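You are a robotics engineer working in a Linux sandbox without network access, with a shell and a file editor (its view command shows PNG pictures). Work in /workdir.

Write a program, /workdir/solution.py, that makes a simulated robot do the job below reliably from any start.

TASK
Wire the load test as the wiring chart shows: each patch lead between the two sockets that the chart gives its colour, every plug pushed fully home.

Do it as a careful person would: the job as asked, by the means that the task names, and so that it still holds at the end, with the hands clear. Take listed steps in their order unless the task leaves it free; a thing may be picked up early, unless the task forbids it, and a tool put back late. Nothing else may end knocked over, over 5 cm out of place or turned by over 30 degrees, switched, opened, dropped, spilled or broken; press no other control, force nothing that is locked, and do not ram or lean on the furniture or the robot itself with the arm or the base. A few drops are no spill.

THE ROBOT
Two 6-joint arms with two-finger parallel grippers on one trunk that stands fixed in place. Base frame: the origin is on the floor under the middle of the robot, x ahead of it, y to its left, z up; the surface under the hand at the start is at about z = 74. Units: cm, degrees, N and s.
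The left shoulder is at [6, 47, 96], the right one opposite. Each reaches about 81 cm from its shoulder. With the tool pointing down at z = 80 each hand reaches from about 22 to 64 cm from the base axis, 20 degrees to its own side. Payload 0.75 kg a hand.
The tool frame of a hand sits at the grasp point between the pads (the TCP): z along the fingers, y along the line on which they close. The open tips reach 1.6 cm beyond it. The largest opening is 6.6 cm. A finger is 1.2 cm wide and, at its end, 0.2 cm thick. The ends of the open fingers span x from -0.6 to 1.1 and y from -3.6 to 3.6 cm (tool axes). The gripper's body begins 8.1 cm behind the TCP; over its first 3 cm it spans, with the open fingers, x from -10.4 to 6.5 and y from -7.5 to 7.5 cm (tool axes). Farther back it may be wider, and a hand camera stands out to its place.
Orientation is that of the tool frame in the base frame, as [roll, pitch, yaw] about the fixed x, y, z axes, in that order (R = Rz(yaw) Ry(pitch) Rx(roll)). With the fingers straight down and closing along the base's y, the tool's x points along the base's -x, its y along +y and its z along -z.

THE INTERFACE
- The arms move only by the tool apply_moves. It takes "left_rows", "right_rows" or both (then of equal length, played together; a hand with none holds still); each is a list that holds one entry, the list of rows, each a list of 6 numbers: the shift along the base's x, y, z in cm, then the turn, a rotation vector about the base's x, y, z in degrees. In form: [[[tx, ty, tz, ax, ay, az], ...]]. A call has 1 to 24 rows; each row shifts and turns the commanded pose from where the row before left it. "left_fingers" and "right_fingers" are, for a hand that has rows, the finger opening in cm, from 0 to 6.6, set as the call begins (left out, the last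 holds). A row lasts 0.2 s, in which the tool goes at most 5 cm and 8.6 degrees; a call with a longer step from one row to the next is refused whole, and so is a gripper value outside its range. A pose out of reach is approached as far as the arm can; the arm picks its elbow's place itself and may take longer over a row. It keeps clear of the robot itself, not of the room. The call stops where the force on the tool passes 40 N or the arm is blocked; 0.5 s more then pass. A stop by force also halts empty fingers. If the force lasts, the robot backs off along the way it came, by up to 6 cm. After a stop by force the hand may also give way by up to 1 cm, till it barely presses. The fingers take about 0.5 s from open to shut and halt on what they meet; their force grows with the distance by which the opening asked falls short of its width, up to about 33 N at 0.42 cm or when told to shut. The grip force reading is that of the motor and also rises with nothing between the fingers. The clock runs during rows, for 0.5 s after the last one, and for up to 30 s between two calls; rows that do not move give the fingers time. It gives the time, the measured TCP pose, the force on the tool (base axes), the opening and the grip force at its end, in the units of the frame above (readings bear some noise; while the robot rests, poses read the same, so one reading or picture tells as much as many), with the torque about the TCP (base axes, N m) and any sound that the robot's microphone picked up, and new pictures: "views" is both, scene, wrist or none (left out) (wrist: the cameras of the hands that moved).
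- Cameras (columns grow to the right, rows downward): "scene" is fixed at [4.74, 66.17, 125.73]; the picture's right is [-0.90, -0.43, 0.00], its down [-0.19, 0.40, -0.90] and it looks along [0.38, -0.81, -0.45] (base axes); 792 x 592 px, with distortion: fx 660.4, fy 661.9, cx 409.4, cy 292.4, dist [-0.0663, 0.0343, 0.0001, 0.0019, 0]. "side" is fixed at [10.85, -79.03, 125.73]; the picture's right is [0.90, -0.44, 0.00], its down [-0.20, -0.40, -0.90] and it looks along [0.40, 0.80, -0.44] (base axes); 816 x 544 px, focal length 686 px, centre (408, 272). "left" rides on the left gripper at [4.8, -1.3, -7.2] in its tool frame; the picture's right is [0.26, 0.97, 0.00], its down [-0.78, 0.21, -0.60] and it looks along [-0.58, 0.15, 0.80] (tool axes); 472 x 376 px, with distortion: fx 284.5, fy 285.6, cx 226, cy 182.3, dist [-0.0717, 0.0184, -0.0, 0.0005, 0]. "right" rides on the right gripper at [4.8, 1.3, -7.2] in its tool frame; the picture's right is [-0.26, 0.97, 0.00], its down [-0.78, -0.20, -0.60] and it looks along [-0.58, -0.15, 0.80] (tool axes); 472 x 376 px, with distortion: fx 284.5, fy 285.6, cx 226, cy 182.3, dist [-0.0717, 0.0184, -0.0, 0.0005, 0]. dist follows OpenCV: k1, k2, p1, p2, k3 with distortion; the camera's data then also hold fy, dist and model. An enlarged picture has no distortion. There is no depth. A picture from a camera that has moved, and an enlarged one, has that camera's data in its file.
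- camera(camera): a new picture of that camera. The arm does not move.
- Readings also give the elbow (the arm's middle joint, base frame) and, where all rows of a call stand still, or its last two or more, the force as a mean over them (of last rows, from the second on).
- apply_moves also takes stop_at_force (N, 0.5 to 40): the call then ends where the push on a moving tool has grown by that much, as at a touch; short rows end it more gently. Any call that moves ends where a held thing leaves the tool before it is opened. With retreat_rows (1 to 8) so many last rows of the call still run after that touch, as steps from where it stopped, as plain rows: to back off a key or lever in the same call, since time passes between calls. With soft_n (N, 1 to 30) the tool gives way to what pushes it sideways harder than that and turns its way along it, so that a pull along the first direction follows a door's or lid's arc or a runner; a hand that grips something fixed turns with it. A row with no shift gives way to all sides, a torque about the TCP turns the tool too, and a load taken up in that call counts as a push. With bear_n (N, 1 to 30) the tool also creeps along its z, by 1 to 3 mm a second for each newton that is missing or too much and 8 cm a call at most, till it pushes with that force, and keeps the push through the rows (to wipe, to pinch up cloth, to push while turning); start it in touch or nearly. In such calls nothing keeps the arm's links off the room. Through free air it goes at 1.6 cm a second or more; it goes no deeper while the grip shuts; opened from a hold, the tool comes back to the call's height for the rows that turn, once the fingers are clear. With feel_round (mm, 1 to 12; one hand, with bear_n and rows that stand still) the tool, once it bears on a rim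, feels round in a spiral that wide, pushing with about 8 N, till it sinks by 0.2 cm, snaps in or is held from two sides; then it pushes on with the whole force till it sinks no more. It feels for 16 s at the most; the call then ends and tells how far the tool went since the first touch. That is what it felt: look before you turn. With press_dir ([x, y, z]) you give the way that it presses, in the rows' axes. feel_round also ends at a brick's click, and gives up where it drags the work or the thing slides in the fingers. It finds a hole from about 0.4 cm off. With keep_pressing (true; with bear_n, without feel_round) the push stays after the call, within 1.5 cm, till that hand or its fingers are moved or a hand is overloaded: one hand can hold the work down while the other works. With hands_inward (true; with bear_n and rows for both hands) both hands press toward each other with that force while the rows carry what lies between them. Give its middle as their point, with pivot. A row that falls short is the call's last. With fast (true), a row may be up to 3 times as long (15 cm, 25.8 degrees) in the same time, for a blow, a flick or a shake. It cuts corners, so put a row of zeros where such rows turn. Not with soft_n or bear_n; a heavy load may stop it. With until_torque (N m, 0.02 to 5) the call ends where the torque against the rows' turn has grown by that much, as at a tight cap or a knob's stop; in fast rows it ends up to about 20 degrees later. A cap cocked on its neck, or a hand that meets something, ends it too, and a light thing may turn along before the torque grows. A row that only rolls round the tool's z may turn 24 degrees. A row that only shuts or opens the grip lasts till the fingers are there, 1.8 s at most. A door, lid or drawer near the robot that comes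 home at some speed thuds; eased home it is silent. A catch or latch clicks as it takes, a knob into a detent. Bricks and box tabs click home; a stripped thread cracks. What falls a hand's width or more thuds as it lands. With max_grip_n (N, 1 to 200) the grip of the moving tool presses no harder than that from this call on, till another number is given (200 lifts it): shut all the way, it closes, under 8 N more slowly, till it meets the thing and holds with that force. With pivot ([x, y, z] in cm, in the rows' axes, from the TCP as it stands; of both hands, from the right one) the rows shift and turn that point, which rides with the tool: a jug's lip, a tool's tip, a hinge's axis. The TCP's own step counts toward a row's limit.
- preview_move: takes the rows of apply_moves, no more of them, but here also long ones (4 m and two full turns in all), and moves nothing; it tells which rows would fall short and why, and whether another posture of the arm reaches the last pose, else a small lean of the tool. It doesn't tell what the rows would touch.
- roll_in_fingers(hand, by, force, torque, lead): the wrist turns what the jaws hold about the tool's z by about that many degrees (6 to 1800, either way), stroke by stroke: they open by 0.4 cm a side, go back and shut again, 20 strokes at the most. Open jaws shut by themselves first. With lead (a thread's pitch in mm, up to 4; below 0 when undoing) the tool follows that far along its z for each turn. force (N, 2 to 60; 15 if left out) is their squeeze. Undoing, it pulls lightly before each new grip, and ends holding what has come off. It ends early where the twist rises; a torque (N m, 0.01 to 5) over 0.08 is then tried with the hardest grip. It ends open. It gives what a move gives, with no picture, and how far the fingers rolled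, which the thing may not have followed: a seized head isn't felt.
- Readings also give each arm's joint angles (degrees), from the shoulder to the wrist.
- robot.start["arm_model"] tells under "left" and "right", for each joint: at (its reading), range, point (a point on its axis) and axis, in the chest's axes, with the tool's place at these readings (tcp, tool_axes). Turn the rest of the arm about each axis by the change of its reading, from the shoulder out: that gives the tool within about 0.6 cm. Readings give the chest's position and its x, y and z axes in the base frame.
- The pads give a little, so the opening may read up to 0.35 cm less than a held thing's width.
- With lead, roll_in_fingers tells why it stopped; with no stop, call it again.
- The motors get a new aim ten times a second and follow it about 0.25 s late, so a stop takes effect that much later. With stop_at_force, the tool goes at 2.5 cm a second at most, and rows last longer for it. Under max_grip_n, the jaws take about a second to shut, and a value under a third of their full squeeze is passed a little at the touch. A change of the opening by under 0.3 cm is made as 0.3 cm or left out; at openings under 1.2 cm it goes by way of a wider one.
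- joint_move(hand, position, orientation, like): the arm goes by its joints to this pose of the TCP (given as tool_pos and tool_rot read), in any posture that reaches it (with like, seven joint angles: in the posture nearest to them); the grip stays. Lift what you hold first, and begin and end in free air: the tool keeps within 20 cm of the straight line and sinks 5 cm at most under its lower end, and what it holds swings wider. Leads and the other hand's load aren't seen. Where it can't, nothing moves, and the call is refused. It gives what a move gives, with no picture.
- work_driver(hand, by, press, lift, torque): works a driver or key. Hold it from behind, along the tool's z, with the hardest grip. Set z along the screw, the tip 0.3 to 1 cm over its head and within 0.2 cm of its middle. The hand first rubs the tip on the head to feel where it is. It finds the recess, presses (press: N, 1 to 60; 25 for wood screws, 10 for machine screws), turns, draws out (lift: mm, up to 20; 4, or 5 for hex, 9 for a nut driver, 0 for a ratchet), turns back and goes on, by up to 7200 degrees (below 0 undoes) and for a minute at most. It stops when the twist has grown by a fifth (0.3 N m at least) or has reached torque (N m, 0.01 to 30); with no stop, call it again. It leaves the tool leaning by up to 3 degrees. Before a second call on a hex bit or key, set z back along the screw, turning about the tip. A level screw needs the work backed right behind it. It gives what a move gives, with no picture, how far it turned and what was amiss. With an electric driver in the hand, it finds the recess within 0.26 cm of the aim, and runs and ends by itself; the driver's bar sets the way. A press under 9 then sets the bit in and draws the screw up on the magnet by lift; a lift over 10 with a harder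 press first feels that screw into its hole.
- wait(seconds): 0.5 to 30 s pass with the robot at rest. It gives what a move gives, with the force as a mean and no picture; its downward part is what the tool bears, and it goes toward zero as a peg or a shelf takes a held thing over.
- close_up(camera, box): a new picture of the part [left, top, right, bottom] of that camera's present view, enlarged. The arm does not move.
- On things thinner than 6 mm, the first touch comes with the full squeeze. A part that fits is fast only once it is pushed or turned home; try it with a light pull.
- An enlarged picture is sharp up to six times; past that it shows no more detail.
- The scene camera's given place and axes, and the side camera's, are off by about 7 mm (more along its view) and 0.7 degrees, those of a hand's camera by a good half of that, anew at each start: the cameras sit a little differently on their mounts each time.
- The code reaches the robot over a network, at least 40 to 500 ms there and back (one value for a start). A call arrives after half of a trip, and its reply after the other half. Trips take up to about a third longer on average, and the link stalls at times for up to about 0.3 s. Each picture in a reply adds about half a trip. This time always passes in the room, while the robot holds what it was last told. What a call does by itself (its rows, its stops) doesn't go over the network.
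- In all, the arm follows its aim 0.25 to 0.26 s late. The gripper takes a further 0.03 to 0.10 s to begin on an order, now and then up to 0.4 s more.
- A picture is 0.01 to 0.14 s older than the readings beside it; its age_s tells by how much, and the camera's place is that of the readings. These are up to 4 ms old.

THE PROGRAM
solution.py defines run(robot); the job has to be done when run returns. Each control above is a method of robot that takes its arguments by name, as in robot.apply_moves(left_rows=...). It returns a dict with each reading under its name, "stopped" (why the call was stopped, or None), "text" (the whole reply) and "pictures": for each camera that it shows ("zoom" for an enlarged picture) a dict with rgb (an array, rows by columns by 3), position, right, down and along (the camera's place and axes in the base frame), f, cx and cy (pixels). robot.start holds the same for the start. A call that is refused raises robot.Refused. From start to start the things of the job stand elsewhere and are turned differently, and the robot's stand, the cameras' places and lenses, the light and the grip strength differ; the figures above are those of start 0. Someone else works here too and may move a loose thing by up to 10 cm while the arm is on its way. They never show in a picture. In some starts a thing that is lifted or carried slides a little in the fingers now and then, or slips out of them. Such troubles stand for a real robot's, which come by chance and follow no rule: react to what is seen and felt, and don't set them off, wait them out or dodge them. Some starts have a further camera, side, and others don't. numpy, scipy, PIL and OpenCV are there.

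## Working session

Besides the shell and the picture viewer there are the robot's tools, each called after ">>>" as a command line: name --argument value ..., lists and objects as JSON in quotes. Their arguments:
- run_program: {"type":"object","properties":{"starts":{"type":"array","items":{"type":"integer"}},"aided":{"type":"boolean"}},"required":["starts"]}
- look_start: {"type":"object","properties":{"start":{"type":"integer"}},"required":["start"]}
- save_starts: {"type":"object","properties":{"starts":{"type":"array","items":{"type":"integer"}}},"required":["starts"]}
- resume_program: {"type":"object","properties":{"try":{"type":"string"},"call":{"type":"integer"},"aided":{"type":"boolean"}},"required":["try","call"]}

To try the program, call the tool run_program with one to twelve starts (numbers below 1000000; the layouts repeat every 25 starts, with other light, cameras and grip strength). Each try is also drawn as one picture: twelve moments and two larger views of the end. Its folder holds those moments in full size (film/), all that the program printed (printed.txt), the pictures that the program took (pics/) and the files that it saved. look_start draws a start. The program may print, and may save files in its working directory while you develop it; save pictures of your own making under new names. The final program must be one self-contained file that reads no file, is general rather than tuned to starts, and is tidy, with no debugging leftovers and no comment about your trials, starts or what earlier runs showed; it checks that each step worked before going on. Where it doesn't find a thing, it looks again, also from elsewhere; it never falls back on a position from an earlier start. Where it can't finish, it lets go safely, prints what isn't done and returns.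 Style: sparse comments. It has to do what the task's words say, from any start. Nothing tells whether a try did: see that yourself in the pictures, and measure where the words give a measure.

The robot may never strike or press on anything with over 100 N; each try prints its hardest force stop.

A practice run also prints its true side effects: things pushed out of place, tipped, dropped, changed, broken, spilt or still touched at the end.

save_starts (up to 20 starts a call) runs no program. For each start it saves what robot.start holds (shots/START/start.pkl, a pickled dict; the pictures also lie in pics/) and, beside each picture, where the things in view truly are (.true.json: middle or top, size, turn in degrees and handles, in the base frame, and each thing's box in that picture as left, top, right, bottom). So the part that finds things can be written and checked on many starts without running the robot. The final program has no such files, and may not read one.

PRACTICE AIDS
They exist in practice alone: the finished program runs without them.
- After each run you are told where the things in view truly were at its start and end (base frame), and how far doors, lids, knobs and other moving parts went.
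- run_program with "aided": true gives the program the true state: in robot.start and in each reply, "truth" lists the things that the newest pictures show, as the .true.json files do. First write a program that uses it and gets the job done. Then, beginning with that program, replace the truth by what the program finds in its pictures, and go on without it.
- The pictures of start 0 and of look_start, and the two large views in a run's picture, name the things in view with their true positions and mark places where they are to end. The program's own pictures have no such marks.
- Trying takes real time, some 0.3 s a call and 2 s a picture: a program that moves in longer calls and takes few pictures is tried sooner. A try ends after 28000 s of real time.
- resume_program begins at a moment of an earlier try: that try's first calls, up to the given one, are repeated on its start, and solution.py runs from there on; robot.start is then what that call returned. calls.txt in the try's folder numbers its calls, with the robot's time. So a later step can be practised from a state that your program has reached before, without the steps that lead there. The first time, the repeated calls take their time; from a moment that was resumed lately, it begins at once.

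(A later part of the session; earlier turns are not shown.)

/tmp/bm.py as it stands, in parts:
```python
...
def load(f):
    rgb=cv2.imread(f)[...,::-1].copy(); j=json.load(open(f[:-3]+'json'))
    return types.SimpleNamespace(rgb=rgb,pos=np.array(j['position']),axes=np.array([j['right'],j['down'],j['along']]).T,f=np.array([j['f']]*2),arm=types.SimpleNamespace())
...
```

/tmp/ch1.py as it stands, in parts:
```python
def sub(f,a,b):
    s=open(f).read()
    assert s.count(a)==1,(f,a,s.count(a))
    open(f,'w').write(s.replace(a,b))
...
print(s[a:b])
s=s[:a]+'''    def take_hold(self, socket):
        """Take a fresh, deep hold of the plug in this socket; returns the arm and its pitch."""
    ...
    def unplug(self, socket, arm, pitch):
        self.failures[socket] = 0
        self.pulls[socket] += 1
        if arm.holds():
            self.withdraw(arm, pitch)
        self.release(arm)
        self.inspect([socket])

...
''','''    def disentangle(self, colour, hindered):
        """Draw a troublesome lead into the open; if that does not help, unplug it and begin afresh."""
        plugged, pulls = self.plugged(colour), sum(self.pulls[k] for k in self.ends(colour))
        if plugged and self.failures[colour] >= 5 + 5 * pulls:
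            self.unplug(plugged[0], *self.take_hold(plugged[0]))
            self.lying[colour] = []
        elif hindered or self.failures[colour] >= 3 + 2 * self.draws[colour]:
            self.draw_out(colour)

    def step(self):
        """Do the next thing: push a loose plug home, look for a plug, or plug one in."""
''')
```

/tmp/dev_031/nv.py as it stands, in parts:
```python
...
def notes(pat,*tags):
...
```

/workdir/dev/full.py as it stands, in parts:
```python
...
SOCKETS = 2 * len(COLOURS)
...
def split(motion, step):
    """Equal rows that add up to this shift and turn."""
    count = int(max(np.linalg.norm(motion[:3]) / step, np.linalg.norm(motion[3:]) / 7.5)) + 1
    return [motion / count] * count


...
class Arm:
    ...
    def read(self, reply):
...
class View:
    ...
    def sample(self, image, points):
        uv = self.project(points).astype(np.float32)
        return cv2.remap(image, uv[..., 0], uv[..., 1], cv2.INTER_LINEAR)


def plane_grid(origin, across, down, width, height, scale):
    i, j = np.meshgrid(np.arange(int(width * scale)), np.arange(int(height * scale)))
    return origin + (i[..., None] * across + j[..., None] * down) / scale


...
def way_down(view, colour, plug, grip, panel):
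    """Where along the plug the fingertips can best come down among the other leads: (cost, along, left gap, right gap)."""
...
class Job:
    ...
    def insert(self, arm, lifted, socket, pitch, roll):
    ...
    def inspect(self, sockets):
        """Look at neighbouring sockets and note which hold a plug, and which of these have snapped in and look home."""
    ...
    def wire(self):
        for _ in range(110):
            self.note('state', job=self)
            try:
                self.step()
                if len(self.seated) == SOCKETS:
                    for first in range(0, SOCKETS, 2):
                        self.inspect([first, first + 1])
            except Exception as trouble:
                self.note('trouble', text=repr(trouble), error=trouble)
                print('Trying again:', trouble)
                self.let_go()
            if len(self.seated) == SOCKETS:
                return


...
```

```bash
cd /workdir; cat dev/p1_base.py
```

```text
"""Wire the load test: read the chart, then plug each lead into its two sockets."""
from collections import Counter
from itertools import permutations, product

import cv2
import numpy as np
from scipy.optimize import least_squares
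from scipy.spatial.transform import Rotation as Rot

COLOURS = ('red', 'yellow', 'green', 'blue', 'black')
SOCKETS = 2 * len(COLOURS)
TABLE, PANEL = 74.0, 52.0
RING_R, HOLE_R = 0.8, 0.235
BARREL_R, PIN_R = 0.59, 0.2
SHOULDER, PIN_ROOT, PIN_TIP = 1.33, 1.5, 3.1
X, Y, Z = np.eye(3)

JOINTS = [0, 1, 3, 4, 5, 6]
PLAY = np.radians([0.2, 0.7, 0.5, 0.15, 0.2, 0.1])
STIFFNESS = np.degrees([1.33, 4.0, 5.0, 0.93, 1.8, 0.5]) * 100
OFFSET_SPREAD = np.radians([0.9, 0.35, 0.35, 2.5, 1.5, 2.3])
OPEN = 6.6


class Failed(Exception):
    """A step did not work; the caller may try it another way."""


class Moved(Failed):
    """A plug no longer lies where it was seen."""


class Hindered(Failed):
    """Other leads hide a plug or keep the fingers from it."""


def unit(v):
    return v / np.sqrt(np.einsum('...i,...i', v, v))[..., None]


def heading(yaw):
    yaw = np.radians(yaw)
    return np.stack([np.cos(yaw), np.sin(yaw), np.zeros_like(yaw)], -1)


def attitude(yaw=0.0, pitch=0.0, roll=0.0):
    """Fingers down, leaning forward by pitch, rolled about the heading."""
    return Rot.from_euler('ZXY', [yaw, roll, 180 - pitch], degrees=True)


def split(motion, step):
    """Equal rows that add up to this shift and turn."""
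    count = int(max(np.linalg.norm(motion[:3]) / step, np.linalg.norm(motion[3:]) / 7.5)) + 1
    return [motion / count] * count


def climb(score, start, steps, shrinks=(1, 0.4, 0.15)):
    """Coarse-to-fine grid search; score takes many trials at once."""
    grid = np.array(list(product(range(-2, 3), repeat=len(start)))) * steps
    best = np.array(start, float)
    for shrink in shrinks:
        trials = best + grid * shrink
        values = score(trials, shrink)
        best = trials[values.argmax()]
    return best, values.max()


class Arm:
    """One arm, moved and located by its calibrated kinematics."""

    def __init__(self, robot, name):
        self.robot, self.name = robot, name
        self.side = 1 if name == 'left' else -1
        model, chest = robot.start['arm_model'][name], np.array(robot.start['chest position'])
        self.rest = np.radians(model['at'])[JOINTS]
        self.shoulder_room = model['range'][1][1] - model['at'][1]
        self.points = np.array(model['point'])[JOINTS] + chest
        self.axes = unit(np.array(model['axis'])[JOINTS])
        self.tool = np.array(model['tcp']) + chest, Rot.from_matrix(np.array(model['tool_axes']).T).as_matrix()
        self.offsets, self.slack, self.lead = np.zeros((3, 6))
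        self.mount, self.panel_error, self.table = np.zeros(3), 0.35, TABLE
        self.touched = self.parked = self.snapped = False
        self.read(robot.start)

    def read(self, reply):
        self.reply = reply
        self.q = np.radians(reply[self.name + '_joint angles'])[JOINTS]
        self.width = reply[self.name + '_width']
        self.force = np.array(reply.get(self.name + '_mean force', reply[self.name + '_ft_force']))
        self.reading = (np.array(reply[self.name + '_tool_pos']),
                        Rot.from_euler('xyz', reply[self.name + '_tool_rot'], degrees=True))
        self.pos, self.rot = self.true_pose(self.q, *self.reading)

    def forward(self, q):
        turn, shift, points, axes = np.eye(3), np.zeros(3), [], []
        for point, axis, step in zip(self.points, self.axes,
                                     Rot.from_rotvec(self.axes * (q - self.rest)[:, None]).as_matrix()):
            points.append(turn @ point + shift)
            axes.append(turn @ axis)
            shift = shift + turn @ (point - step @ point)
            turn = turn @ step
        pos = turn @ self.tool[0] + shift
        return pos, turn @ self.tool[1], np.vstack([np.cross(axes, pos - points).T, np.transpose(axes)])

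    def error(self, q, offsets=None):
        """Shift and turn from the read pose to the true one."""
        p0, r0, _ = self.forward(q)
        p1, r1, _ = self.forward(q + (self.offsets if offsets is None else offsets))
        return p1 - p0, Rot.from_matrix(r1 @ r0.T)

    def true_pose(self, q, pos, rot):
        shift, turn = self.error(q)
        return pos + shift, turn * rot

    def joint_change(self, start, shift, turn):
        """How the joints move when the tool shifts and turns along a straight line."""
        q, weights = start.copy(), np.array([1, 1, 1, 20, 20, 20])
        p0, r0, _ = self.forward(q)
        count = int(max(np.linalg.norm(shift) / 2, np.linalg.norm(turn) / 0.05)) + 1
        for part in np.r_[np.linspace(0, 1, count + 1)[1:], 1, 1]:
            p, r, jac = self.forward(q)
            miss = np.r_[p0 + shift * part - p, (Rot.from_rotvec(turn * part) * Rot.from_matrix(r0 @ r.T)).as_rotvec()]
            jac = jac * weights[:, None]
            q += np.linalg.solve(jac.T @ jac + 0.3 * np.eye(6), jac.T @ (miss * weights))
        return q - start

    def posture(self, pos, rot):
        """Share of the full stretch; in degrees the shoulder's room and the wrist's bend in and across the arm's plane."""
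        shoulder, elbow, wrist = self.points[[1, 2, 4]]
        upper, lower = np.linalg.norm(elbow - shoulder), np.linalg.norm(wrist - elbow)
        along = rot.apply(Z)
        span = pos - along * np.linalg.norm(self.tool[0] - wrist) - shoulder
        length, out = np.linalg.norm(span), unit(span * [1, 1, 0])
        upper_arm, forearm = (
            np.arcsin(span[2] / length) + way * np.arccos(min(1.0, (length ** 2 + a * a - b * b) / (2 * length * a)))
            for way, a, b in ((1, upper, lower), (-1, lower, upper)))
        return (length / (upper + lower),
                self.shoulder_room + np.degrees(upper_arm - np.arcsin(unit(elbow - shoulder)[2])),
                np.degrees(forearm - np.arctan2(along[2], along @ out)), np.degrees(np.arcsin(np.cross(out, along)[2])))

    def send(self, rows, fingers=None, look=False, **options):
        rows = np.asarray(rows, float).tolist()
        if fingers is not None:
            options[self.name + '_fingers'] = fingers
        while rows:
            count = len(rows) if len(rows) <= 24 else 12
            options[self.name + '_rows'], rows = [rows[:count]], rows[count:]
            self.read(self.robot.apply_moves(views='wrist' if look and not rows else 'none', **options))
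            self.snapped |= 'snap' in self.reply.get('heard', '')
            if self.reply['stopped']:
                break
        return not self.reply['stopped']

    def move(self, *path, step=4.0, rest=1, **options):
        """Along straight lines through true poses (place, attitude), taking up the play of the joints."""
        q, (pos, rot), rows = self.q, self.reading, []
        for place, aim in path:
            here, facing = self.true_pose(q, pos, rot)
            change = self.joint_change(q, place - here, (aim * facing.inv()).as_rotvec())
            lean = np.tanh(change / np.radians(0.2))
            slack = PLAY * lean + np.clip(self.slack, -PLAY, PLAY) * (1 - np.abs(lean))
            extra = self.forward(q + change)[2] @ slack - self.forward(q)[2] @ self.slack
            q, self.slack = q + change, slack
            shift, turn = self.error(q)
            leg = np.r_[place - shift - pos, (turn.inv() * aim * rot.inv()).as_rotvec()] + extra
            pos, rot = place - shift, turn.inv() * aim
            rows += split(np.r_[leg[:3], np.degrees(leg[3:])], step)
        return self.send(rows + [np.zeros(6)] * rest, **options)

    def grip(self, width, look=False):
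        return self.send(np.zeros((4, 6)), width, look)

    def holds(self):
        return 0.85 < self.width < 1.25

    def bear(self, *forces, advance=0.0):
        """Lead the hand so far that the soft joints push a held plug with these forces in turn."""
        q, (pos, rot, jac) = self.q, self.forward(self.q)
        lever = jac[:3] + np.cross(jac[3:].T, rot @ [-1.5, 0, 2.3]).T
        rows = split(np.r_[advance * X, 0, 0, 0], 0.25) if advance else []
        for force in forces:
            ahead, turned, _ = self.forward(q + lever.T @ force / STIFFNESS)
            lead = np.r_[ahead - pos, Rot.from_matrix(turned @ rot.T).as_rotvec(degrees=True)]
            rows += split(lead - self.lead, 0.45 if np.any(force) else 1.5)
            self.lead = lead
        done = self.send(rows + [np.zeros(6)] * 2)
        self.lead = self.lead * done
        self.slack = (self.slack + q + self.joint_change(q, advance * X, np.zeros(3)) - self.q) * done

    def view(self):
        reply = self.reply if self.name in self.reply['pictures'] else self.robot.camera(camera=self.name)
        return View(self, reply['pictures'][self.name])

    def zoom(self, points, margin):
        """An enlarged picture that holds these points."""
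        size = np.array(self.robot.start['pictures'][self.name]['rgb'].shape[1::-1])
        lens = self.robot.start['pictures'][self.name]
        wide = View(self, lens, self.camera_pose())
        uv = wide.project(points)
        half = size * min(max((np.ptp(uv, axis=0) / 2 + margin) / size), 0.5)
        middle = np.clip((uv.min(0) + uv.max(0)) / 2, half, size - half)
        reply = self.robot.close_up(camera=self.name, box=np.r_[middle - half, middle + half].tolist())
        return View(self, reply['pictures']['zoom'])

    def camera_pose(self):
        start = self.robot.start
        picture = start['pictures'][self.name]
        turn = self.reading[1] * Rot.from_euler('xyz', start[self.name + '_tool_rot'], degrees=True).inv()
        return (self.reading[0] + turn.apply(np.subtract(picture['position'], start[self.name + '_tool_pos'])),
                turn.apply([picture[k] for k in ('right', 'down', 'along')]))


class View:
    """A wrist picture with its camera at the calibrated place."""

    def __init__(self, arm, picture, pose=None):
        self.arm, self.rgb = arm, picture['rgb']
        self.f = np.array([picture['f'], picture.get('fy', picture['f'])])
        self.centre = np.array([picture['cx'], picture['cy']])
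        self.k1, self.k2 = picture.get('dist', (0, 0))[:2]
        self.clear = np.ones(self.rgb.shape[:2], np.float32)
        pos, axes = pose or (picture['position'], [picture[k] for k in ('right', 'down', 'along')])
        self.taken = arm.q, arm.reading, np.array(pos), Rot.from_matrix(np.transpose(axes))
        self.place()

    def place(self, offsets=None):
        q, (tcp, rot), pos, axes = self.taken
        shift, turn = self.arm.error(q, offsets)
        self.tcp, self.rot = tcp + shift, turn * rot
        self.pos = self.tcp + turn.apply(pos - tcp) + self.rot.apply(self.arm.mount)
        self.axes = (turn * axes).as_matrix()

    def project(self, points):
        c = (np.asarray(points) - self.pos) @ self.axes
        n = c[..., :2] / np.maximum(c[..., 2:], 1e-3)
        r2 = np.minimum((n * n).sum(-1, keepdims=True), 2.0)
        return n * (1 + self.k1 * r2 + self.k2 * r2 * r2) * self.f + self.centre

    def hit(self, pixels, axis, value):
        """Where the rays of these pixels meet the plane on which coordinate axis has that value."""
        n = bent = (np.asarray(pixels, float) - self.centre) / self.f
        for _ in range(5):
            r2 = (n * n).sum(-1, keepdims=True)
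            n = bent / (1 + self.k1 * r2 + self.k2 * r2 * r2)
        ray = np.concatenate([n, np.ones_like(n[..., :1])], -1) @ self.axes.T
        return self.pos + ray * ((value - self.pos[axis]) / ray[..., axis:axis + 1])

    def sample(self, image, points):
        uv = self.project(points).astype(np.float32)
        return cv2.remap(image, uv[..., 0], uv[..., 1], cv2.INTER_LINEAR)


def plane_grid(origin, across, down, width, height, scale):
    i, j = np.meshgrid(np.arange(int(width * scale)), np.arange(int(height * scale)))
    return origin + (i[..., None] * across + j[..., None] * down) / scale


def peaks(score, least, gap):
    top = (score >= cv2.dilate(score, np.ones((gap, gap), np.uint8))) & (score > least)
    top[[0, -1]] = top[:, [0, -1]] = False
    return np.argwhere(top)


def subpixel(score, j, i):
    def offset(a, b, c):
        return 0.5 * (a - c) / min(a - 2 * b + c, -1e-9)
    return np.array([i + offset(*score[j, i - 1:i + 2]), j + offset(*score[j - 1:j + 2, i])])


def correlate(image, template, support):
    t = (template - template[support].mean()) * support
    box = support.astype(np.float32) / support.sum()
    mean = cv2.filter2D(image, -1, box)
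    spread = np.sqrt(np.maximum(cv2.filter2D(image * image, -1, box) - mean * mean, 25))
    return cv2.filter2D(image, -1, (t / np.sqrt((t * t).sum() * support.sum())).astype(np.float32)) / spread


def find_rings(view, panel_x):
    """Pixels of the socket rings that lie in one row, from left to right."""
    scale, origin = 10, np.array([panel_x, 55, TABLE + 16])
    gray = view.sample(view.rgb.astype(np.float32).mean(2), plane_grid(origin, -Y, -Z, 110, 24, scale))
    blur = scale * np.linalg.norm(view.pos - [panel_x, view.pos[1], TABLE]) / view.f[0]
    radius = np.hypot(*np.mgrid[-14:15, -14:15]) / scale
    score = np.zeros_like(gray)
    for size in (0.77, 0.94, 1.12):
        ring = ((radius < RING_R * size) & (radius > HOLE_R * size)).astype(np.float32)
        score = np.maximum(score, correlate(gray, cv2.GaussianBlur(ring, (0, 0), blur), radius < 1.23 * size))
    found = []
    for j, i in peaks(score, 0.7, 15):
        patch = gray[j - 14:j + 15, i - 14:i + 15]
        if patch.shape == radius.shape:
            inner, outer = patch[(radius > 0.35) & (radius < 0.55)], patch[(radius > 1.05) & (radius < 1.3)]
            if np.median(inner) > 1.5 * np.median(outer) and np.percentile(outer, 5) > 0:
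                found.append(subpixel(score, j, i) / scale)
    found = np.array(sorted(found, key=lambda p: p[0])).reshape(-1, 2)
    row = found[:0]
    for k, a in enumerate(found):
        for b in found[k + 1:]:
            d = unit(b - a)
            near = np.abs((found - a) @ [d[1], -d[0]]) < 0.3
            if abs(d[1]) < 0.25 and near.sum() > len(row):
                row = found[near]
    return view.project(origin - row @ [Y, Z])


def match_row(view, pixels, sockets, doubt):
    """Which socket each ring is, from the pattern of their gaps; None if that is not clear."""
    if len(pixels) < 2:
        return None
    seen, known = view.hit(pixels, 0, sockets[:, 0].mean())[:, 1], sockets[:, 1]
    fits = []
    for i in range(len(known)):
        for j in range(i + len(seen) - 1, len(known)):
            stretch = (known[j] - known[i]) / (seen[-1] - seen[0])
            mapped = known[i] + stretch * (seen - seen[0])
            index = np.abs(mapped[:, None] - known).argmin(1)
            cost = (((mapped - known[index]) / 0.35) ** 2).sum() + (np.log(stretch) / (0.03 * doubt)) ** 2
            fits.append((cost + ((mapped - seen).mean() / doubt) ** 2, tuple(index)))
    fits.sort()
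    if fits and fits[0][0] < 25 and not any(c < fits[0][0] + 6 and k != fits[0][1] for c, k in fits):
        return np.array(fits[0][1])
    return None


def fit_rig(arms, sightings, sockets):
    """Socket places that explain all ring sightings; sets the joint offsets of the arms as well."""
    def places(p):
        y = p[15:]
        return np.c_[p[12] + p[14] * (y - y.mean()), y, np.full(len(y), p[13])]

    def misfit(p):
        out = [p[:12], p[14:15] / 0.02]
        for view, pixels, index in sightings:
            offsets = p[:12].reshape(2, 6)[arms.index(view.arm)] * OFFSET_SPREAD
            view.place(offsets)
            out.append((view.project(places(p)[index]) - pixels).ravel() * 2 / np.sqrt(len(index)))
            out.append((view.tcp - view.taken[1][0]) / 1.5)
        return np.concatenate(out)

    first = np.r_[np.concatenate([arm.offsets / OFFSET_SPREAD for arm in arms]),
                  sockets[:, 0].mean(), sockets[:, 2].mean(), 0, sockets[:, 1]]
    p = least_squares(misfit, first, loss='soft_l1', ftol=1e-4).x
    for arm, offsets in zip(arms, p[:12].reshape(2, 6)):
        arm.offsets = offsets * OFFSET_SPREAD
        arm.read(arm.reply)
    return places(p)


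def calibrate_fingers(arm, views):
    """Find what the open fingers hide, and from their tips where the camera really sits."""
    brightest = cv2.GaussianBlur(np.max([v.rgb for v in views], 0).max(2), (0, 0), 1)
    labels = cv2.connectedComponents((brightest < 0.5 * np.median(brightest[:60])).astype(np.uint8))[1]
    view, fingers, corners, tips = views[0], np.zeros(labels.shape, bool), [], []
    for side in (-1, 1):
        tip, inward, shank = view.tcp + view.rot.apply(
            [[0.6, side * OPEN / 2, 1.6], [1.6, side * (OPEN / 2 - 1), 1.6], [0.6, side * (OPEN / 2 + 0.8), -0.5]])
        u, v = view.project(shank).astype(int)
        near = labels[v - 15:v + 15, u - 15:u + 15]
        if not near.any():
            raise Failed('the fingers are not seen')
        finger = labels == np.bincount(near[near > 0]).argmax()
        pixels = np.argwhere(finger)[:, ::-1]
        pixels = pixels[np.linalg.norm(pixels - view.project(tip), axis=1) < 45]
        way = unit(view.project(inward) - view.project(tip))
        corners.append(pixels[np.argsort(pixels @ way)[-3:]].mean(0) + 1.5 * way)
        tips.append(tip)
        fingers |= finger

    def misfit(mount):
        return np.r_[(view.project(tips - view.rot.apply(mount)) - corners).ravel(), mount / 0.5]

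    arm.mount = arm.mount + least_squares(misfit, np.zeros(3)).x
    arm.clear = 1 - cv2.dilate(fingers.astype(np.float32), np.ones((7, 7), np.uint8))
    for view in views:
        view.place()


def read_chart(view, middle):
    """Lead colours of the sockets from left to right: lines across the chart that cut ten wires vote on them."""
    scale, votes = 10, Counter()
    hues = {'red': (1, 0, 0), 'yellow': (1, 0.8, 0), 'green': (0, 1, 0.4), 'blue': (0, 0.35, 1)}
    for tilt in (-0.04, -0.02, 0, 0.02, 0.04):
        grid = plane_grid(middle + [15, 30, 24 - 30 * tilt], tilt * Z - Y, -Z, 60, 28, scale)
        flat = cv2.GaussianBlur(view.sample(view.rgb.astype(np.float32), grid), (0, 0), 0.8)
        paper = cv2.morphologyEx(flat, cv2.MORPH_CLOSE, np.ones((1, 13), np.uint8)) + 1
        tint = flat / paper
        ink = (tint.min(2) < 0.7) & (paper.min(2) > 0.6 * np.percentile(paper.min(2), 95))
        for row, marks in zip(tint, ink):
            ends = np.flatnonzero(np.diff(np.r_[0, marks, 0])).reshape(-1, 2)
            names = []
            for a, b in ends:
                c = row[a + row[a:b].min(1).argmin()]
                hue = (c - c.min()) / (np.ptp(c) + 1e-6)
                names.append('black' if np.ptp(c) < 0.25 * (1 - c.min())
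                             else min(hues, key=lambda name: np.linalg.norm(hue - hues[name])))
            for k in range(len(names) - SOCKETS + 1):
                gaps = np.diff(ends[k:k + SOCKETS].mean(1))
                if sorted(names[k:k + SOCKETS]) == sorted(COLOURS * 2) and gaps.max() < 2.2 * gaps.min():
                    votes[tuple(names[k:k + SOCKETS])] += 1
    (wiring, count), (_, rival) = (votes.most_common(2) + [(None, 0)] * 2)[:2]
    return wiring if count >= 4 + 2 * rival else None
```

```bash
cd /workdir; cat dev/p2_plugs.py dev/p3_held.py; cat dev/build.py dev/final.py dev/wrap_full.py dev/wrap_resume.py
```

```text
LYING_OUTLINE = ([(a, BARREL_R, angle) for angle in (0, 180) for a in np.linspace(-1.2, 1.2, 6)]
                 + [(SHOULDER, BARREL_R, angle) for angle in (25, 40, 55, 125, 140, 155)]
                 + [(a, r, angle) for a, r in ((-2.0, 0.33), (-2.4, 0.26), (-3.0, 0.2)) for angle in (0, 180)])


def ramp(x, low, high):
    return np.clip((x - low) / (high - low), 0, 1)


def wood_colour(views):
    """The table's colour, which serves as this camera's white balance."""
    pixels = np.concatenate([v.rgb[:80:2, ::2].reshape(-1, 3) for v in views]).astype(np.float32)
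    return np.median(pixels[(pixels[:, 0] > 1.08 * pixels[:, 2]) & (pixels[:, 0] < 2.2 * pixels[:, 2])], 0)


def colour_maps(view):
    """For each lead colour, how well each pixel matches it, from 0 to 1."""
    relative = cv2.GaussianBlur(view.rgb.astype(np.float32), (0, 0), 0.7) / view.arm.wood
    r, g, b = np.log(relative + 0.05).transpose(2, 0, 1)
    maps = {'red': ramp(r - g, 0.2, 0.65),
            'yellow': ramp(np.minimum(r, g) - b, 0.25, 0.65) * ramp(r - g, 0.5, 0.3),
            'green': ramp(g - r, 0.2, 0.65) * ramp(g - b, -0.25, -0.05),
            'blue': ramp(b - g, 0.2, 0.55) * ramp(g - r, 0.05, 0.25)}
    level = relative.mean(2)
    distance = (view.pos[2] - TABLE) / max(-view.axes[2, 2], 0.8)
    size = int(2.4 * view.f[0] / distance) | 1
    around = cv2.morphologyEx(level, cv2.MORPH_CLOSE, np.ones((size, size), np.uint8))
    shade = level / (np.minimum(around, 1.1) + 0.02) - 0.7 * np.clip(b - r, -0.15, 0.35)
    maps['black'] = ramp(shade, 0.66, 0.38) * (1 - np.max(list(maps.values()), 0))
    return maps


def outline(view, centre, axis, parts):
    """Points and outward normals on the outlines of many plugs.

    Each row of parts gives a place along the axis, the radius there, and the angle round the rim
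    from the left flank (0) over the far side (90) to the right flank (180).
    """
    centre, axis = centre[:, None], axis[:, None]
    along, radius, angle = np.array(parts, float).T[..., None]
    sight = unit(centre + along * axis - view.pos)
    side, slant = unit(np.cross(axis, sight)), (axis * sight).sum(-1, keepdims=True)
    far, ahead = np.cross(side, axis) * np.sign(slant), unit(axis - slant * sight)
    c, s = np.cos(np.radians(angle)), np.sin(np.radians(angle))
    return centre + along * axis + radius * (c * side - s * far), unit((np.abs(slant) + 0.01) * c * side + s * ahead)


def lying_score(view, likeness, trials, probe):
    """How well plugs at (x, y, yaw) on the table explain the colour map."""
    centre = np.c_[trials[:, :2], np.full(len(trials), view.arm.table + BARREL_R)]
    axis = heading(trials[:, 2])
    points, normals = outline(view, centre, axis, LYING_OUTLINE)
    edge = view.sample(likeness, points - normals * min(probe, 0.2)) - view.sample(likeness, points + normals * probe)
    left, right, front, tail = edge.reshape(len(trials), 4, -1).mean(2).T
    core = view.sample(likeness, centre[:, None] + np.array([-1, 0, 1, -2.1, -3.2, 2.7, 3.9])[:, None] * axis[:, None])
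    return 0.4 * np.minimum(left, right) + 0.2 * front + 0.15 * tail + core @ [0.04, 0.04, 0.04, 0.07, 0.06, -0.05, -0.08]


def in_sight(view, x, y, yaw):
    """Whether a plug lying there would be wholly in the picture and clear of the open fingers."""
    along, side = heading(yaw), heading(yaw + 90)
    points = [np.array([x, y, view.arm.table + BARREL_R]) + a * along + s * side
              for a, s in ((-3, 0), (-1.5, 0.7), (-1.5, -0.7), (1.8, 0.7), (1.8, -0.7))]
    return view.sample(view.clear, np.array([points])).min() > 0.5


def find_plugs(view, likeness, low, high):
    """Plugs of one colour that lie on the table between two corners, as (score, x, y, yaw), best first."""
    scale = 5
    grid = plane_grid(np.r_[low, view.arm.table + BARREL_R], X, Y, *np.subtract(high, low), scale)
    top = view.sample(likeness, grid)
    thick = cv2.GaussianBlur(top, (0, 0), 0.4 * scale) - 0.6 * cv2.GaussianBlur(top, (0, 0), 1.6 * scale)
    spots = sorted(peaks(thick, 0.3, 7), key=lambda p: -thick[tuple(p)])[:14]
    around = np.array(list(product(np.linspace(-1, 1, 7), np.linspace(-1, 1, 7), range(0, 360, 12))))
    found = []
    for j, i in spots:
        trials = around + np.r_[grid[j, i, :2], 0]
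        values = lying_score(view, likeness, trials, 0.3)
        if values.max() > 0.3:
            best, value = climb(lambda t, s: lying_score(view, likeness, t, 0.12 + 0.15 * s),
                                trials[values.argmax()], [0.15, 0.15, 4])
            found.append(np.r_[value, best[:2], (best[2] + 180) % 360 - 180])
    kept = []
    for plug in sorted(found, key=lambda p: -p[0]):
        apart = all(np.linalg.norm(plug[1:3] - other[1:3]) > 1.1 for other in kept)
        if plug[0] > 0.3 and apart and in_sight(view, *plug[1:]):
            kept.append(plug)
    return kept


HELD_OUTLINE = np.array(
    [(a, BARREL_R, 0) for a in np.linspace(-1.2, 1.2, 9)] + [(a, BARREL_R, 180) for a in (-1.2, -1.0, -0.8, -0.6)]
    + [(SHOULDER, BARREL_R, angle) for angle in range(20, 135, 12)]
    + [(a, r, angle) for a, r in ((-1.5, 0.49), (-2.4, 0.26)) for angle in (-15, -30, 195, 210)]
    + [(a, 0.4 + 0.155 * (a + 1.5), angle) for a in (-1.95, -2.15, -2.35) for angle in (0, 180)]
    + [(a, PIN_R, angle) for a in (2.35, 2.6, 2.85) for angle in (0, 180)]
    + [(2.9, PIN_R, angle) for angle in (35, 60, 90, 120, 145)])


def tones(view, blur):
    """Brightness and two hues on a scale on which equal steps are about equally telling."""
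    r, g, b = np.log(cv2.GaussianBlur(view.rgb.astype(np.float32), (0, 0), blur) + 12).transpose(2, 0, 1)
    return np.dstack([(r + g + b) / 3, 1.5 * (r - g), 0.75 * (r + g) - 1.5 * b])


def find_edges(view, image, points, normals, reach):
    """How far along its normal the strongest edge lies from each point, and how strong it is."""
    offsets = np.linspace(-1.4 * reach, 1.4 * reach, 29)
    profile = view.sample(image, points[:, None] + normals[:, None] * offsets[:, None]).reshape(len(points), 29, -1)
    slope = np.linalg.norm(profile[:, 6:] - profile[:, :-6], axis=2)
    peak = slope.argmax(1)[:, None]
    weight = np.maximum(slope - 0.6 * slope.max(1, keepdims=True), 0) * (np.abs(np.arange(23) - peak) < 6) + 1e-9
    return weight @ offsets[3:-3] / weight.sum(1), slope.max(1)


def mask_near_finger(view):
    """Mark what the finger on the camera's side hides while it holds a plug."""
    finger = np.array([[0.6, 0.59, 1.6], [1.43, 1.15, -4], [1.5, 4, -2]]) * [1, -view.arm.side, 1]
    corners = view.tcp + view.rot.apply(finger)
    cv2.fillPoly(view.clear, [view.project(corners).astype(np.int32)], 0)
    view.clear = cv2.GaussianBlur(view.clear, (0, 0), 4)


def find_held(view, pitch):
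    """Middle and axis of the plug in the fingers, and the share of its outline that was seen."""
    frame = view.rot * attitude(0, pitch).inv()
    nominal = view.tcp + frame.apply([0.4, 0, -1.4])
    ways = np.array([frame.apply(X), frame.apply(Y), unit(nominal - view.pos)])
    parts = HELD_OUTLINE * [1, 1, view.arm.side] + [0, 0, 90 - 90 * view.arm.side]
    pin, shoulder = parts[:, 0] > PIN_ROOT, parts[:, 0] == SHOULDER
    spread = np.array([0.8, 0.15, 0.5, 0.8, 7])

    def pose(p):
        return nominal + p[:, :3] @ ways, frame.apply(unit(np.c_[np.ones(len(p)), np.tan(np.radians(p[:, 3:]))]))

    def score(trials, shrink):
        points, normals = outline(view, *pose(trials), parts)
        probe = normals * (0.025 + 0.035 * shrink)
        inner = view.sample(soft, points - probe)
        step = np.linalg.norm(view.sample(soft, points + probe) - inner, axis=2)
        unlike = np.linalg.norm(inner[:, pin] - inner[:, shoulder].mean(1, keepdims=True), axis=2)
        step[:, pin] *= ramp(unlike, 0.15, 0.5)
        support = (step / (step + 0.15) - 0.5) * view.sample(view.clear, points)
        return support.mean(1) - 0.004 * ((trials / spread) ** 2).sum(1)

    def refine(p):
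        for reach in (0.07, 0.05):
            points, normals = (a[0] for a in outline(view, *pose(p[None]), parts))
            offset, strength = find_edges(view, sharp, points, normals, reach)
            visible = view.sample(view.clear, points[None])[0] + 1e-6
            target, weight = view.project(points + normals * offset[:, None]), visible * strength / (strength + 0.1)
            across = unit(view.project(points + normals * 0.01) - view.project(points))

            def misfit(p):
                miss = ((view.project(outline(view, *pose(p[None]), parts)[0][0]) - target) * across).sum(1)
                return np.r_[miss * weight * 1000 / view.f[0], p / spread]

            fit = least_squares(misfit, p, loss='cauchy', x_scale=spread, ftol=1e-4)
            p = fit.x
        return p[None], np.average((np.abs(fit.fun[:-5]) < 1.5) & (strength > 0.05), weights=visible)

    soft, sharp = tones(view, 1.8), tones(view, 1.2)
    fits = []
    for depth in (-1, -0.5, 0, 0.5, 1):
        trials = np.array(list(product(np.arange(-1.4, 1.5, 0.1), np.linspace(-0.24, 0.24, 9), [depth],
                                       [0], range(-20, 21, 4))))
        start = trials[score(trials, 1).argmax()]
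        fits += [refine(start), refine(climb(score, start, [0.05, 0.02, 0.12, 0.5, 1.5], [0.6])[0])]
    p, seen = max(fits, key=lambda fit: fit[1] + 2 * score(fit[0], 0.4)[0])
    centre, axis = pose(p)
    return centre[0], axis[0], seen


def hooked(view, centre, axis, colour):
    """Whether a cable lies across the held plug's pin."""
    maps = colour_maps(view)
    rim = (BARREL_R + 0.08) * heading(np.arange(0, 360, 15))[:, ::-1]
    barrel = view.project(np.vstack([centre + rim, centre + (SHOULDER + 0.1) * axis + rim]))
    cv2.fillConvexPoly(maps[colour], cv2.convexHull(barrel.astype(np.int32)), 0)
    steps = np.array(list(product(np.linspace(PIN_ROOT, PIN_TIP + 0.8, 14), np.linspace(-0.45, 0.45, 5))))
    points = centre + steps @ [axis, Y]
    return any(view.sample(maps[c] * view.clear, points[None]).mean() > 0.15 for c in COLOURS if c != 'black')


def find_hole(view, socket, reach=1.3):
    """Middle of the socket's ring on the panel's plane, its apparent size, and the share of it that was seen."""
    angles = np.radians(np.arange(0, 360, 6))
    spokes = np.c_[0 * angles, np.cos(angles), np.sin(angles)]
    level = tones(view, 1.2)[..., 0].copy()

    def fall(centres, radius, probe):
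        inner, outer = (view.sample(level, centres[:, None] + spokes * (radius + d)) for d in (-probe, probe))
        return np.tanh((inner - outer) / 0.4) * view.sample(view.clear, centres[:, None] + spokes * radius)

    steps = np.arange(-reach, reach + 0.01, 0.05)
    centres = socket + np.array(list(product([0], steps, steps)))
    votes = np.maximum(fall(centres, RING_R, 0.08), 0).mean(1) + 0.5 * np.maximum(-fall(centres, HOLE_R, 0.08), 0).mean(1)
    centre, size = centres[votes.argmax()], 1.0
    radii, normals = np.repeat([RING_R, HOLE_R], len(spokes)), np.tile(spokes, (2, 1))
    for window in (0.09, 0.06):
        offset = find_edges(view, level, centre + normals * size * radii[:, None], normals, window)[0]
        clear = np.r_[fall(centre[None], size * RING_R, 0.08)[0], -fall(centre[None], size * HOLE_R, 0.08)[0]] > 0.6
        points = centre + normals * (size * radii + offset)[:, None]

        def misfit(p):
            miss = np.linalg.norm(points[:, 1:] - p[:2], axis=1) - p[2] * radii - p[3] * (radii < RING_R)
            return np.r_[miss[clear] / 0.012, (p[2] - 1) / 0.03, p[3] / 0.02]

        fit = least_squares(misfit, np.r_[centre[1:], size, 0], loss='cauchy')
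        centre, size = np.r_[socket[0], fit.x[:2]], fit.x[2]
    return centre, size, (np.abs(fit.fun[:-2]) < 2).sum() / len(radii)


SEATED_OUTLINE = np.array(
    [(a, BARREL_R, angle) for a in np.linspace(-1.1, 1.1, 5) for angle in (0, 180)]
    + [(SHOULDER, BARREL_R, angle) for angle in range(30, 151, 15)]
    + [(a, r, angle) for a, r in ((-1.5, 0.49), (-2.4, 0.26)) for angle in (-15, -30, 195, 210)]
    + [(a, 0.4 + 0.155 * (a + 1.5), angle) for a in (-1.95, -2.15, -2.35) for angle in (0, 180)])


def find_seated(view, socket):
    """The hole, how far a plug in it stands out from home, and how clearly a plug is there."""
    hole, image = find_hole(view, socket, 0.7)[0], tones(view, 1.5)

    def score(trials, shrink):
        axis = unit(np.c_[np.ones(len(trials)), np.tan(np.radians(trials[:, 1:3]))])
        centre = hole + trials[:, 3:] * Y - (PIN_ROOT + trials[:, :1]) * axis
        points, normals = outline(view, centre, axis, SEATED_OUTLINE)
        probe = normals * (0.04 + 0.04 * shrink)
        step = np.linalg.norm(view.sample(image, points + probe) - view.sample(image, points - probe), axis=2)
        return (step / (step + 0.15)).mean(1) - 0.01 * ((trials[:, 1:] / [4, 4, 0.06]) ** 2).sum(1)

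    trials = np.array(list(product(np.arange(-0.3, 1.5, 0.08), range(-8, 9, 2), range(-2, 11, 3), [0])))
    best, value = climb(score, trials[score(trials, 1).argmax()], [0.05, 1, 1.5, 0.03], (1, 0.4))
    return hole, best[0], value
import glob,sys
def source(): return '\n\n\n'.join(open(f).read().strip('\n') for f in sorted(glob.glob('/workdir/dev/p[0-9]_*.py')))+'\n'
if __name__=='__main__':
    open(sys.argv[1] if len(sys.argv)>1 else '/workdir/dev/full.py','w').write(source())
import re,sys
sys.path.insert(0,'/workdir/dev')
import build
s=build.source()
s=s.replace("    def note(self, tag, **data):\n        pass\n\n","")
s=re.sub(r"^ *self\.note\(.*\)\n","",s,flags=re.M)
open(sys.argv[1] if len(sys.argv)>1 else '/workdir/solution.py','w').write(s)
import sys; sys.path.insert(0,'/workdir/dev')
import full,rec
class Dev(full.Job):
    note=rec.note
    def __init__(s,robot): super().__init__(robot); robot.job=s
def run(robot):
    R=rec.Rec(robot); full.Job=Dev; full.print=lambda *a: None if a[0].startswith('Trying') else print(*a)
    try: full.run(R)
    finally: print({k:v for k,v in R.job.failures.items() if type(k)!=tuple},dict(R.job.draws)); rec.save(R)
import sys,traceback,pickle; sys.path.insert(0,'/workdir/dev')
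from full import *
import rec
class Dev(Job):
    note=rec.note
    def next_lead(s): return 'red'
def run(robot):
    now=robot.start; R=rec.Rec(robot); R.start=pickle.load(open('/workdir/runs/034_start606/start.pkl','rb'))
    j=Dev(R); N=pickle.load(open('/workdir/runs/034_start606/notes.pkl','rb'))
    S=[n for n in N if n['tag']=='state'][-1]['job']
    for a,b in zip(S['arms'],j.arms):
        for k in('offsets','mount','table','touched','wood','panel_error'): setattr(b,k,getattr(a,k))
        b.clear=np.float32(a.clear); b.read(now); b.reply=dict(now,pictures={}); b.parked=abs(b.pos[1])>38 and b.pos[2]>100
    j.sockets,j.wiring,j.panel=S['sockets'],S['wiring'],S['panel']
    j.seated={1,4,6,7,8,9}; j.last_seen={'red':22,'black':10}; j.draws['red']=1; j.failures['red']=1.3
    arm=j.arms[0]; t=now['time']; print(t,arm.width)
    if t>575: j.seated.add(0)
    j.heard=set(j.seated)
    try:
        if arm.holds():
            pitch=round(np.degrees(np.arccos(-arm.rot.apply(Z)[2]))/5)*5
            try: print('enter',j.enter(arm,0,pitch))
            except Failed as e: print(e); j.let_go()
        for _ in range(24):
            j.note('state',job=j)
            if not j.free_sockets('red') and not j.loose: break
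            try: j.step()
            except Failed as e: print('F',e); j.let_go()
    except Exception as e: R.say(traceback.format_exc()); print(repr(e))
    finally: print(sorted(j.seated),{k:v for k,v in j.failures.items() if type(k)==str},R.n); rec.save(R)
```

```bash
cd /workdir; cat > /tmp/ch9.py <<'EOF'
exec(open('/tmp/ch1.py').read().split("sub(p3,")[0])
sub(p5,'''    def take_hold(self, socket):''','''    def check_seated(self):
        for first in range(0, SOCKETS, 2):
            pair = sorted(self.seated & {first, first + 1})
            if pair:
                self.inspect(pair)

    def take_hold(self, socket):''')
sub(p5,'''        """Draw a troublesome lead into the open; if that does not help, unplug it and begin afresh."""
        plugged = self.plugged(colour)
        self.stalls[colour] = self.stalls[colour] + 1 if plugged else 0
        if self.stalls[colour] >= 5:
            self.stalls[colour], self.lying[colour] = 0, []
            self.unplug(plugged[0], *self.take_hold(plugged[0]))
''','''        """Draw a troublesome lead into the open; if that does not help, unplug it and begin afresh."""
        plugged = self.plugged(colour)
        self.stalls[colour, len(plugged)] += 1
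        if self.stalls[colour, len(plugged)] % 5 == 0:
            self.lying[colour] = []
            if plugged:
                self.unplug(plugged[0], *self.take_hold(plugged[0]))
            else:
                self.check_seated()
''')
sub(p5,'''                    for first in range(0, SOCKETS, 2):
                        self.inspect([first, first + 1])
            except''','''                    self.check_seated()
            except''')
sub(p5,'''            if len(self.seated) == SOCKETS:
                return


''','''            if len(self.seated) == SOCKETS:
                return
        self.check_seated()


''')
EOF
python3 /tmp/ch9.py; python3 dev/build.py; cat dev/rec.py; ls runs | tail -50 | tr '\n' ' '; ls runs/*/notes.pkl | wc -l; df -h /workdir | tail -1; nproc
```

```text
import traceback,copy,pickle,time,numpy as np
np.set_printoptions(precision=2,suppress=True,linewidth=170)
class Rec:
    def __init__(s,robot): s.r=robot; s.start=robot.start; s.Refused=robot.Refused; s.n=0; s.truth=robot.start.get('truth'); s.out=open('log.txt','w'); s.notes=[]; s.calls=[]; s.t=0
    def say(s,*a): print(*a,file=s.out,flush=True)
    def __getattr__(s,name):
        f=getattr(s.r,name)
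        def g(**k):
            r=f(**k); s.n+=1
            if r.get('truth'): s.truth=r['truth']
            s.t=r.get('time',s.t)
            s.calls.append((name,k,{a:b for a,b in r.items() if a not in('pictures','text')}))
            h='left' if 'left_rows' in k else 'right' if 'right_rows' in k else k.get('hand')
            if h and h+'_tool_pos' in r:
                ex={a:b for a,b in r.items() if not a.startswith(('left_','right_','chest','left j','right j','stop')) and a not in('text','pictures','truth','time','stopped')}
                s.say('  ',s.n,h[0],r[h+'_tool_pos'],r[h+'_tool_rot'],'F',r.get(h+'_mean force',r[h+'_ft_force']),'w',r[h+'_width'],'q4,5 %d %d'%tuple(r[h+'_joint angles'][4:6]),(r['stopped'] or '')[11:70],'t',r['time'],ex or '')
            return r
        return g
def freeze(x):
    n=type(x).__name__
    if n=='Arm': a=copy.copy(x); a.robot=None; a.reply=None; return a
    if n in('Job','Dev'): return {k:freeze(v) for k,v in x.__dict__.items() if k!='robot'}
    if isinstance(x,Exception): return None
    if n=='Counter': return x.copy()
    if n=='View': v=copy.copy(x); v.arm=freeze(x.arm); v.clear=None; v.arm.clear=None if not hasattr(v.arm,'clear') else v.arm.clear.astype(bool); return v
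    if isinstance(x,(list,tuple)): return [freeze(i) for i in x]
    if isinstance(x,dict): return {k:freeze(i) for k,i in x.items()}
    return copy.deepcopy(x)
def note(s,tag,**d):
    R=s.robot; R.notes.append(dict(tag=tag,n=R.n,truth=R.truth,sockets=copy.deepcopy(s.sockets),seated=set(s.seated),**freeze(d)))
    def f(k,v):
        n=type(v).__name__
        if n=='Arm': return v.name
        if n=='View' or k=='error': return ''
        if k=='way': return ' '.join(getattr(i,'name',None) or str(i) for i in v)
        if k=='lying': return ' '.join(c[:3]+str([np.round(p,1).tolist() for p in P]) for c,P in v.items() if P)
        if isinstance(v,float): return f'{k}={v:.2f}'
        return f'{k}={v}'
    if 'error' in d and type(d['error']).__name__ not in('Failed','Hindered','Moved'): R.say(''.join(traceback.format_exception(d['error'])))
    if tag=='state': return R.say(R.n,'STATE',sorted(s.seated),sorted(s.loose))
    R.say(R.n,tag.upper(),*[f(k,v) for k,v in d.items()])
def save(R): pickle.dump(R.start,open('start.pkl','wb')); pickle.dump(R.notes,open('notes.pkl','wb')); pickle.dump(R.calls,open('calls.pkl','wb'))

def restore(robot,Dev,cases):
    """cases: (run, call) pairs; the one whose readings match is taken"""
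    import os,full
    now=robot.start
    for run,call in cases:
        C=pickle.load(open(f'/workdir/runs/{run}/calls.pkl','rb')); r=[c[2] for c in C[:call] if 'left_tool_pos' in c[2]][-1]
        if all(np.allclose(r[h+'_tool_pos'],now[h+'_tool_pos'],atol=.1) for h in('left','right')): break
    else: raise Exception('no case matches')
    f=f'/workdir/runs/{run}/start.pkl'; R=Rec(robot); R.start=pickle.load(open(f if os.path.exists(f) else f'/workdir/shots/{run[9:]}/start.pkl','rb'))
    j=Dev(R); N=pickle.load(open(f'/workdir/runs/{run}/notes.pkl','rb')); R.n=call if 0 else 0
    def take(a):
        b=j.arms[a.name=='right']
        for k in('offsets','slack','mount','table','touched','wood','panel_error'): setattr(b,k,getattr(a,k))
        b.clear=np.float32(a.clear)
    for n in N:
        if n['n']>call: break
        j.sockets=n['sockets']; j.seated=set(n['seated']); j.panel=j.sockets[:,0].mean()
        if n['tag']=='chart': j.wiring=n['wiring']
        if n['tag']=='search':
            j.lying=n['lying']
            for c,P in j.lying.items():
                if P: j.last_seen[c]=np.mean([p[2] for p in P])
        if 'view' in n: take(n['view'].arm)
        if n['tag']=='state':
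            for k,v in n['job'].items():
                if k=='arms': [take(a) for a in v]
                else: setattr(j,k,v)
    for a in j.arms: a.read(now); a.reply=dict(now,pictures={}); a.parked=abs(a.pos[1])>38 and a.pos[2]>100
    return R,j,(run,call)
029_start324 030_start400 030_start401 030_start402 030_start403 030_start404 030_start405 030_start406 030_start408 030_start409 030_start410 030_start411 030_start424 031_start501 031_start506 031_start507 031_start508 031_start512 031_start519 031_start523 031_start524 032_start600 032_start601 032_start602 032_start603 032_start604 032_start605 032_start606 032_start607 032_start608 032_start609 032_start610 032_start611 034_start606 035_start606 036_start606 037_start606 038_start606 039_start612 039_start613 039_start614 039_start615 039_start616 039_start617 039_start618 039_start619 039_start620 039_start621 039_start622 039_start623 90
/dev/vda        252G   12G   70G  15% /
2
```

```bash
cd /workdir; cat > /tmp/ev_way.py <<'EOF'
import sys,glob,pickle,importlib.util,numpy as np
sys.path.insert(0,'/workdir/dev')
import full
spec=importlib.util.spec_from_file_location('old','/tmp/solution_039.py'); old=importlib.util.module_from_spec(spec); spec.loader.exec_module(old)
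rows=[];keep=[]
for f in sorted(glob.glob('/workdir/runs/03[01]_*/notes.pkl'))+sorted(glob.glob('/workdir/runs/029_*/notes.pkl')):
    N=pickle.load(open(f,'rb')); grip=None
    for i,n in enumerate(N):
        if n['tag']=='wire': grip=n['grip']
        if n['tag']=='examine' and n['found']:
            v=n['view']; v.clear=np.float32(v.arm.clear); p=n['found'][0]; panel=n['sockets'][:,0].mean()
            a=old.way_down(v,n['colour'],p,grip,panel); b=full.way_down(v,n['colour'],p,grip,panel)
            rows.append((a[0],b[0]))
            if b[0]-a[0]>0.3 and b[0]>1.6 and a[0]<2.8:
                print(f.split('/')[-2],n['n'],n['colour'],np.round(p,1),np.round(a,2),np.round(b,2)); keep.append((v,p,n['colour'],a,b))
rows=np.array(rows); print(len(rows),(rows>1.6).sum(0),(rows>2.2).sum(0),(rows>2.8).sum(0))
import cv2
tiles=[]
for v,p,c,a,b in keep[:24]:
    g=full.plane_grid(np.array([p[1]+5,p[2]+5,v.arm.table+.6]),-full.Y,-full.X,10,10,22)
    t=np.ascontiguousarray(v.sample(v.rgb,g)); cv2.putText(t,f'{c} {a[0]:.1f}>{b[0]:.1f}',(2,14),0,.5,(255,255,255),1); tiles.append(t)
while len(tiles)%6: tiles.append(tiles[0]*0)
cv2.imwrite('/workdir/v/a.png',np.vstack([np.hstack(tiles[i:i+6]) for i in range(0,len(tiles),6)])[...,::-1])
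EOF
time python3 /tmp/ev_way.py
```

```text
030_start401 43 green [ 1.  42.6  7.5 54.8] [ 1.96 -1.5   1.3   1.3 ] [ 4.14 -4.    1.3   1.3 ]
030_start401 64 green [ 1.  42.8  6.7 62.4] [ 2.54 -1.5   1.3   1.3 ] [ 4.29 -4.    1.3   1.3 ]
030_start403 81 yellow [ 0.7 39.7 28.5  2.8] [0.87 0.   1.3  1.3 ] [3.48 0.5  1.3  1.3 ]
030_start405 225 black [  0.8  41.8 -12.5  22.6] [2.13 1.   1.3  1.3 ] [4.63 1.   1.3  1.3 ]
030_start406 217 red [  0.8  38.8  14.6 -22.2] [ 2.7 -1.   1.1  1.3] [ 5.65 -4.    1.3   1.3 ]
030_start410 128 red [ 0.7 39.9 11.4 12. ] [ 1.42 -0.5   1.3   1.3 ] [3.5  3.   0.95 1.3 ]
030_start424 185 yellow [ 0.6 37.8 28.7  5.2] [0.9 0.5 1.3 1.3] [3.52 0.5  1.3  1.3 ]
030_start424 218 yellow [ 0.6 42.  26.6  6.6] [ 1.6 -1.5  1.3  1.3] [ 5.69 -1.5   1.3   1.3 ]
031_start501 43 green [ 1.  42.5  7.5 56. ] [ 2.47 -1.5   1.3   1.3 ] [ 4.08 -4.    1.3   1.3 ]
031_start512 15 green [  1.   37.5  -3.5 -16.6] [0.78 0.5  1.3  1.3 ] [3.3 0.5 1.3 1.3]
031_start512 219 blue [  0.8  37.1 -16.4  25.2] [1.68 1.   1.3  1.3 ] [4.4 1.  1.3 1.3]
031_start524 171 yellow [ 0.6 37.8 28.7  5.2] [0.9 0.5 1.3 1.3] [3.61 0.5  1.3  1.3 ]
031_start524 222 yellow [  0.6  44.7  19.5 -18.4] [ 1.24 -1.5   1.3   1.3 ] [ 3.82 -1.5   1.3   1.3 ]
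031_start524 239 green [ 0.7 41.1  6.3 -2.2] [0.46 0.   1.3  1.3 ] [1.64 0.   1.3  1.3 ]
029_start317 130 red [ 1.  45.4 16.2 23. ] [1.37 0.5  1.3  1.3 ] [3.68 0.5  1.3  1.3 ]
029_start324 188 yellow [ 0.6 37.4 28.6  5.2] [0.89 0.5  1.3  1.3 ] [ 3.39 -4.    1.3   0.95]
029_start324 242 green [  0.6  40.1   5.4 -14.2] [0.61 0.   1.3  1.3 ] [3.18 0.   1.3  1.3 ]
029_start324 258 green [ 0.9 42.1 -2.4 21. ] [1.23 0.5  1.3  1.3 ] [3.7 0.5 1.3 1.3]
029_start324 312 green [ 0.7 36.9  3.1 80.6] [0.78 0.   1.3  1.3 ] [ 2.57 -3.    1.3   1.3 ]
398 [31 43] [24 39] [14 31]
real	1m0.737s
user	0m47.485s
sys	0m14.411s
```

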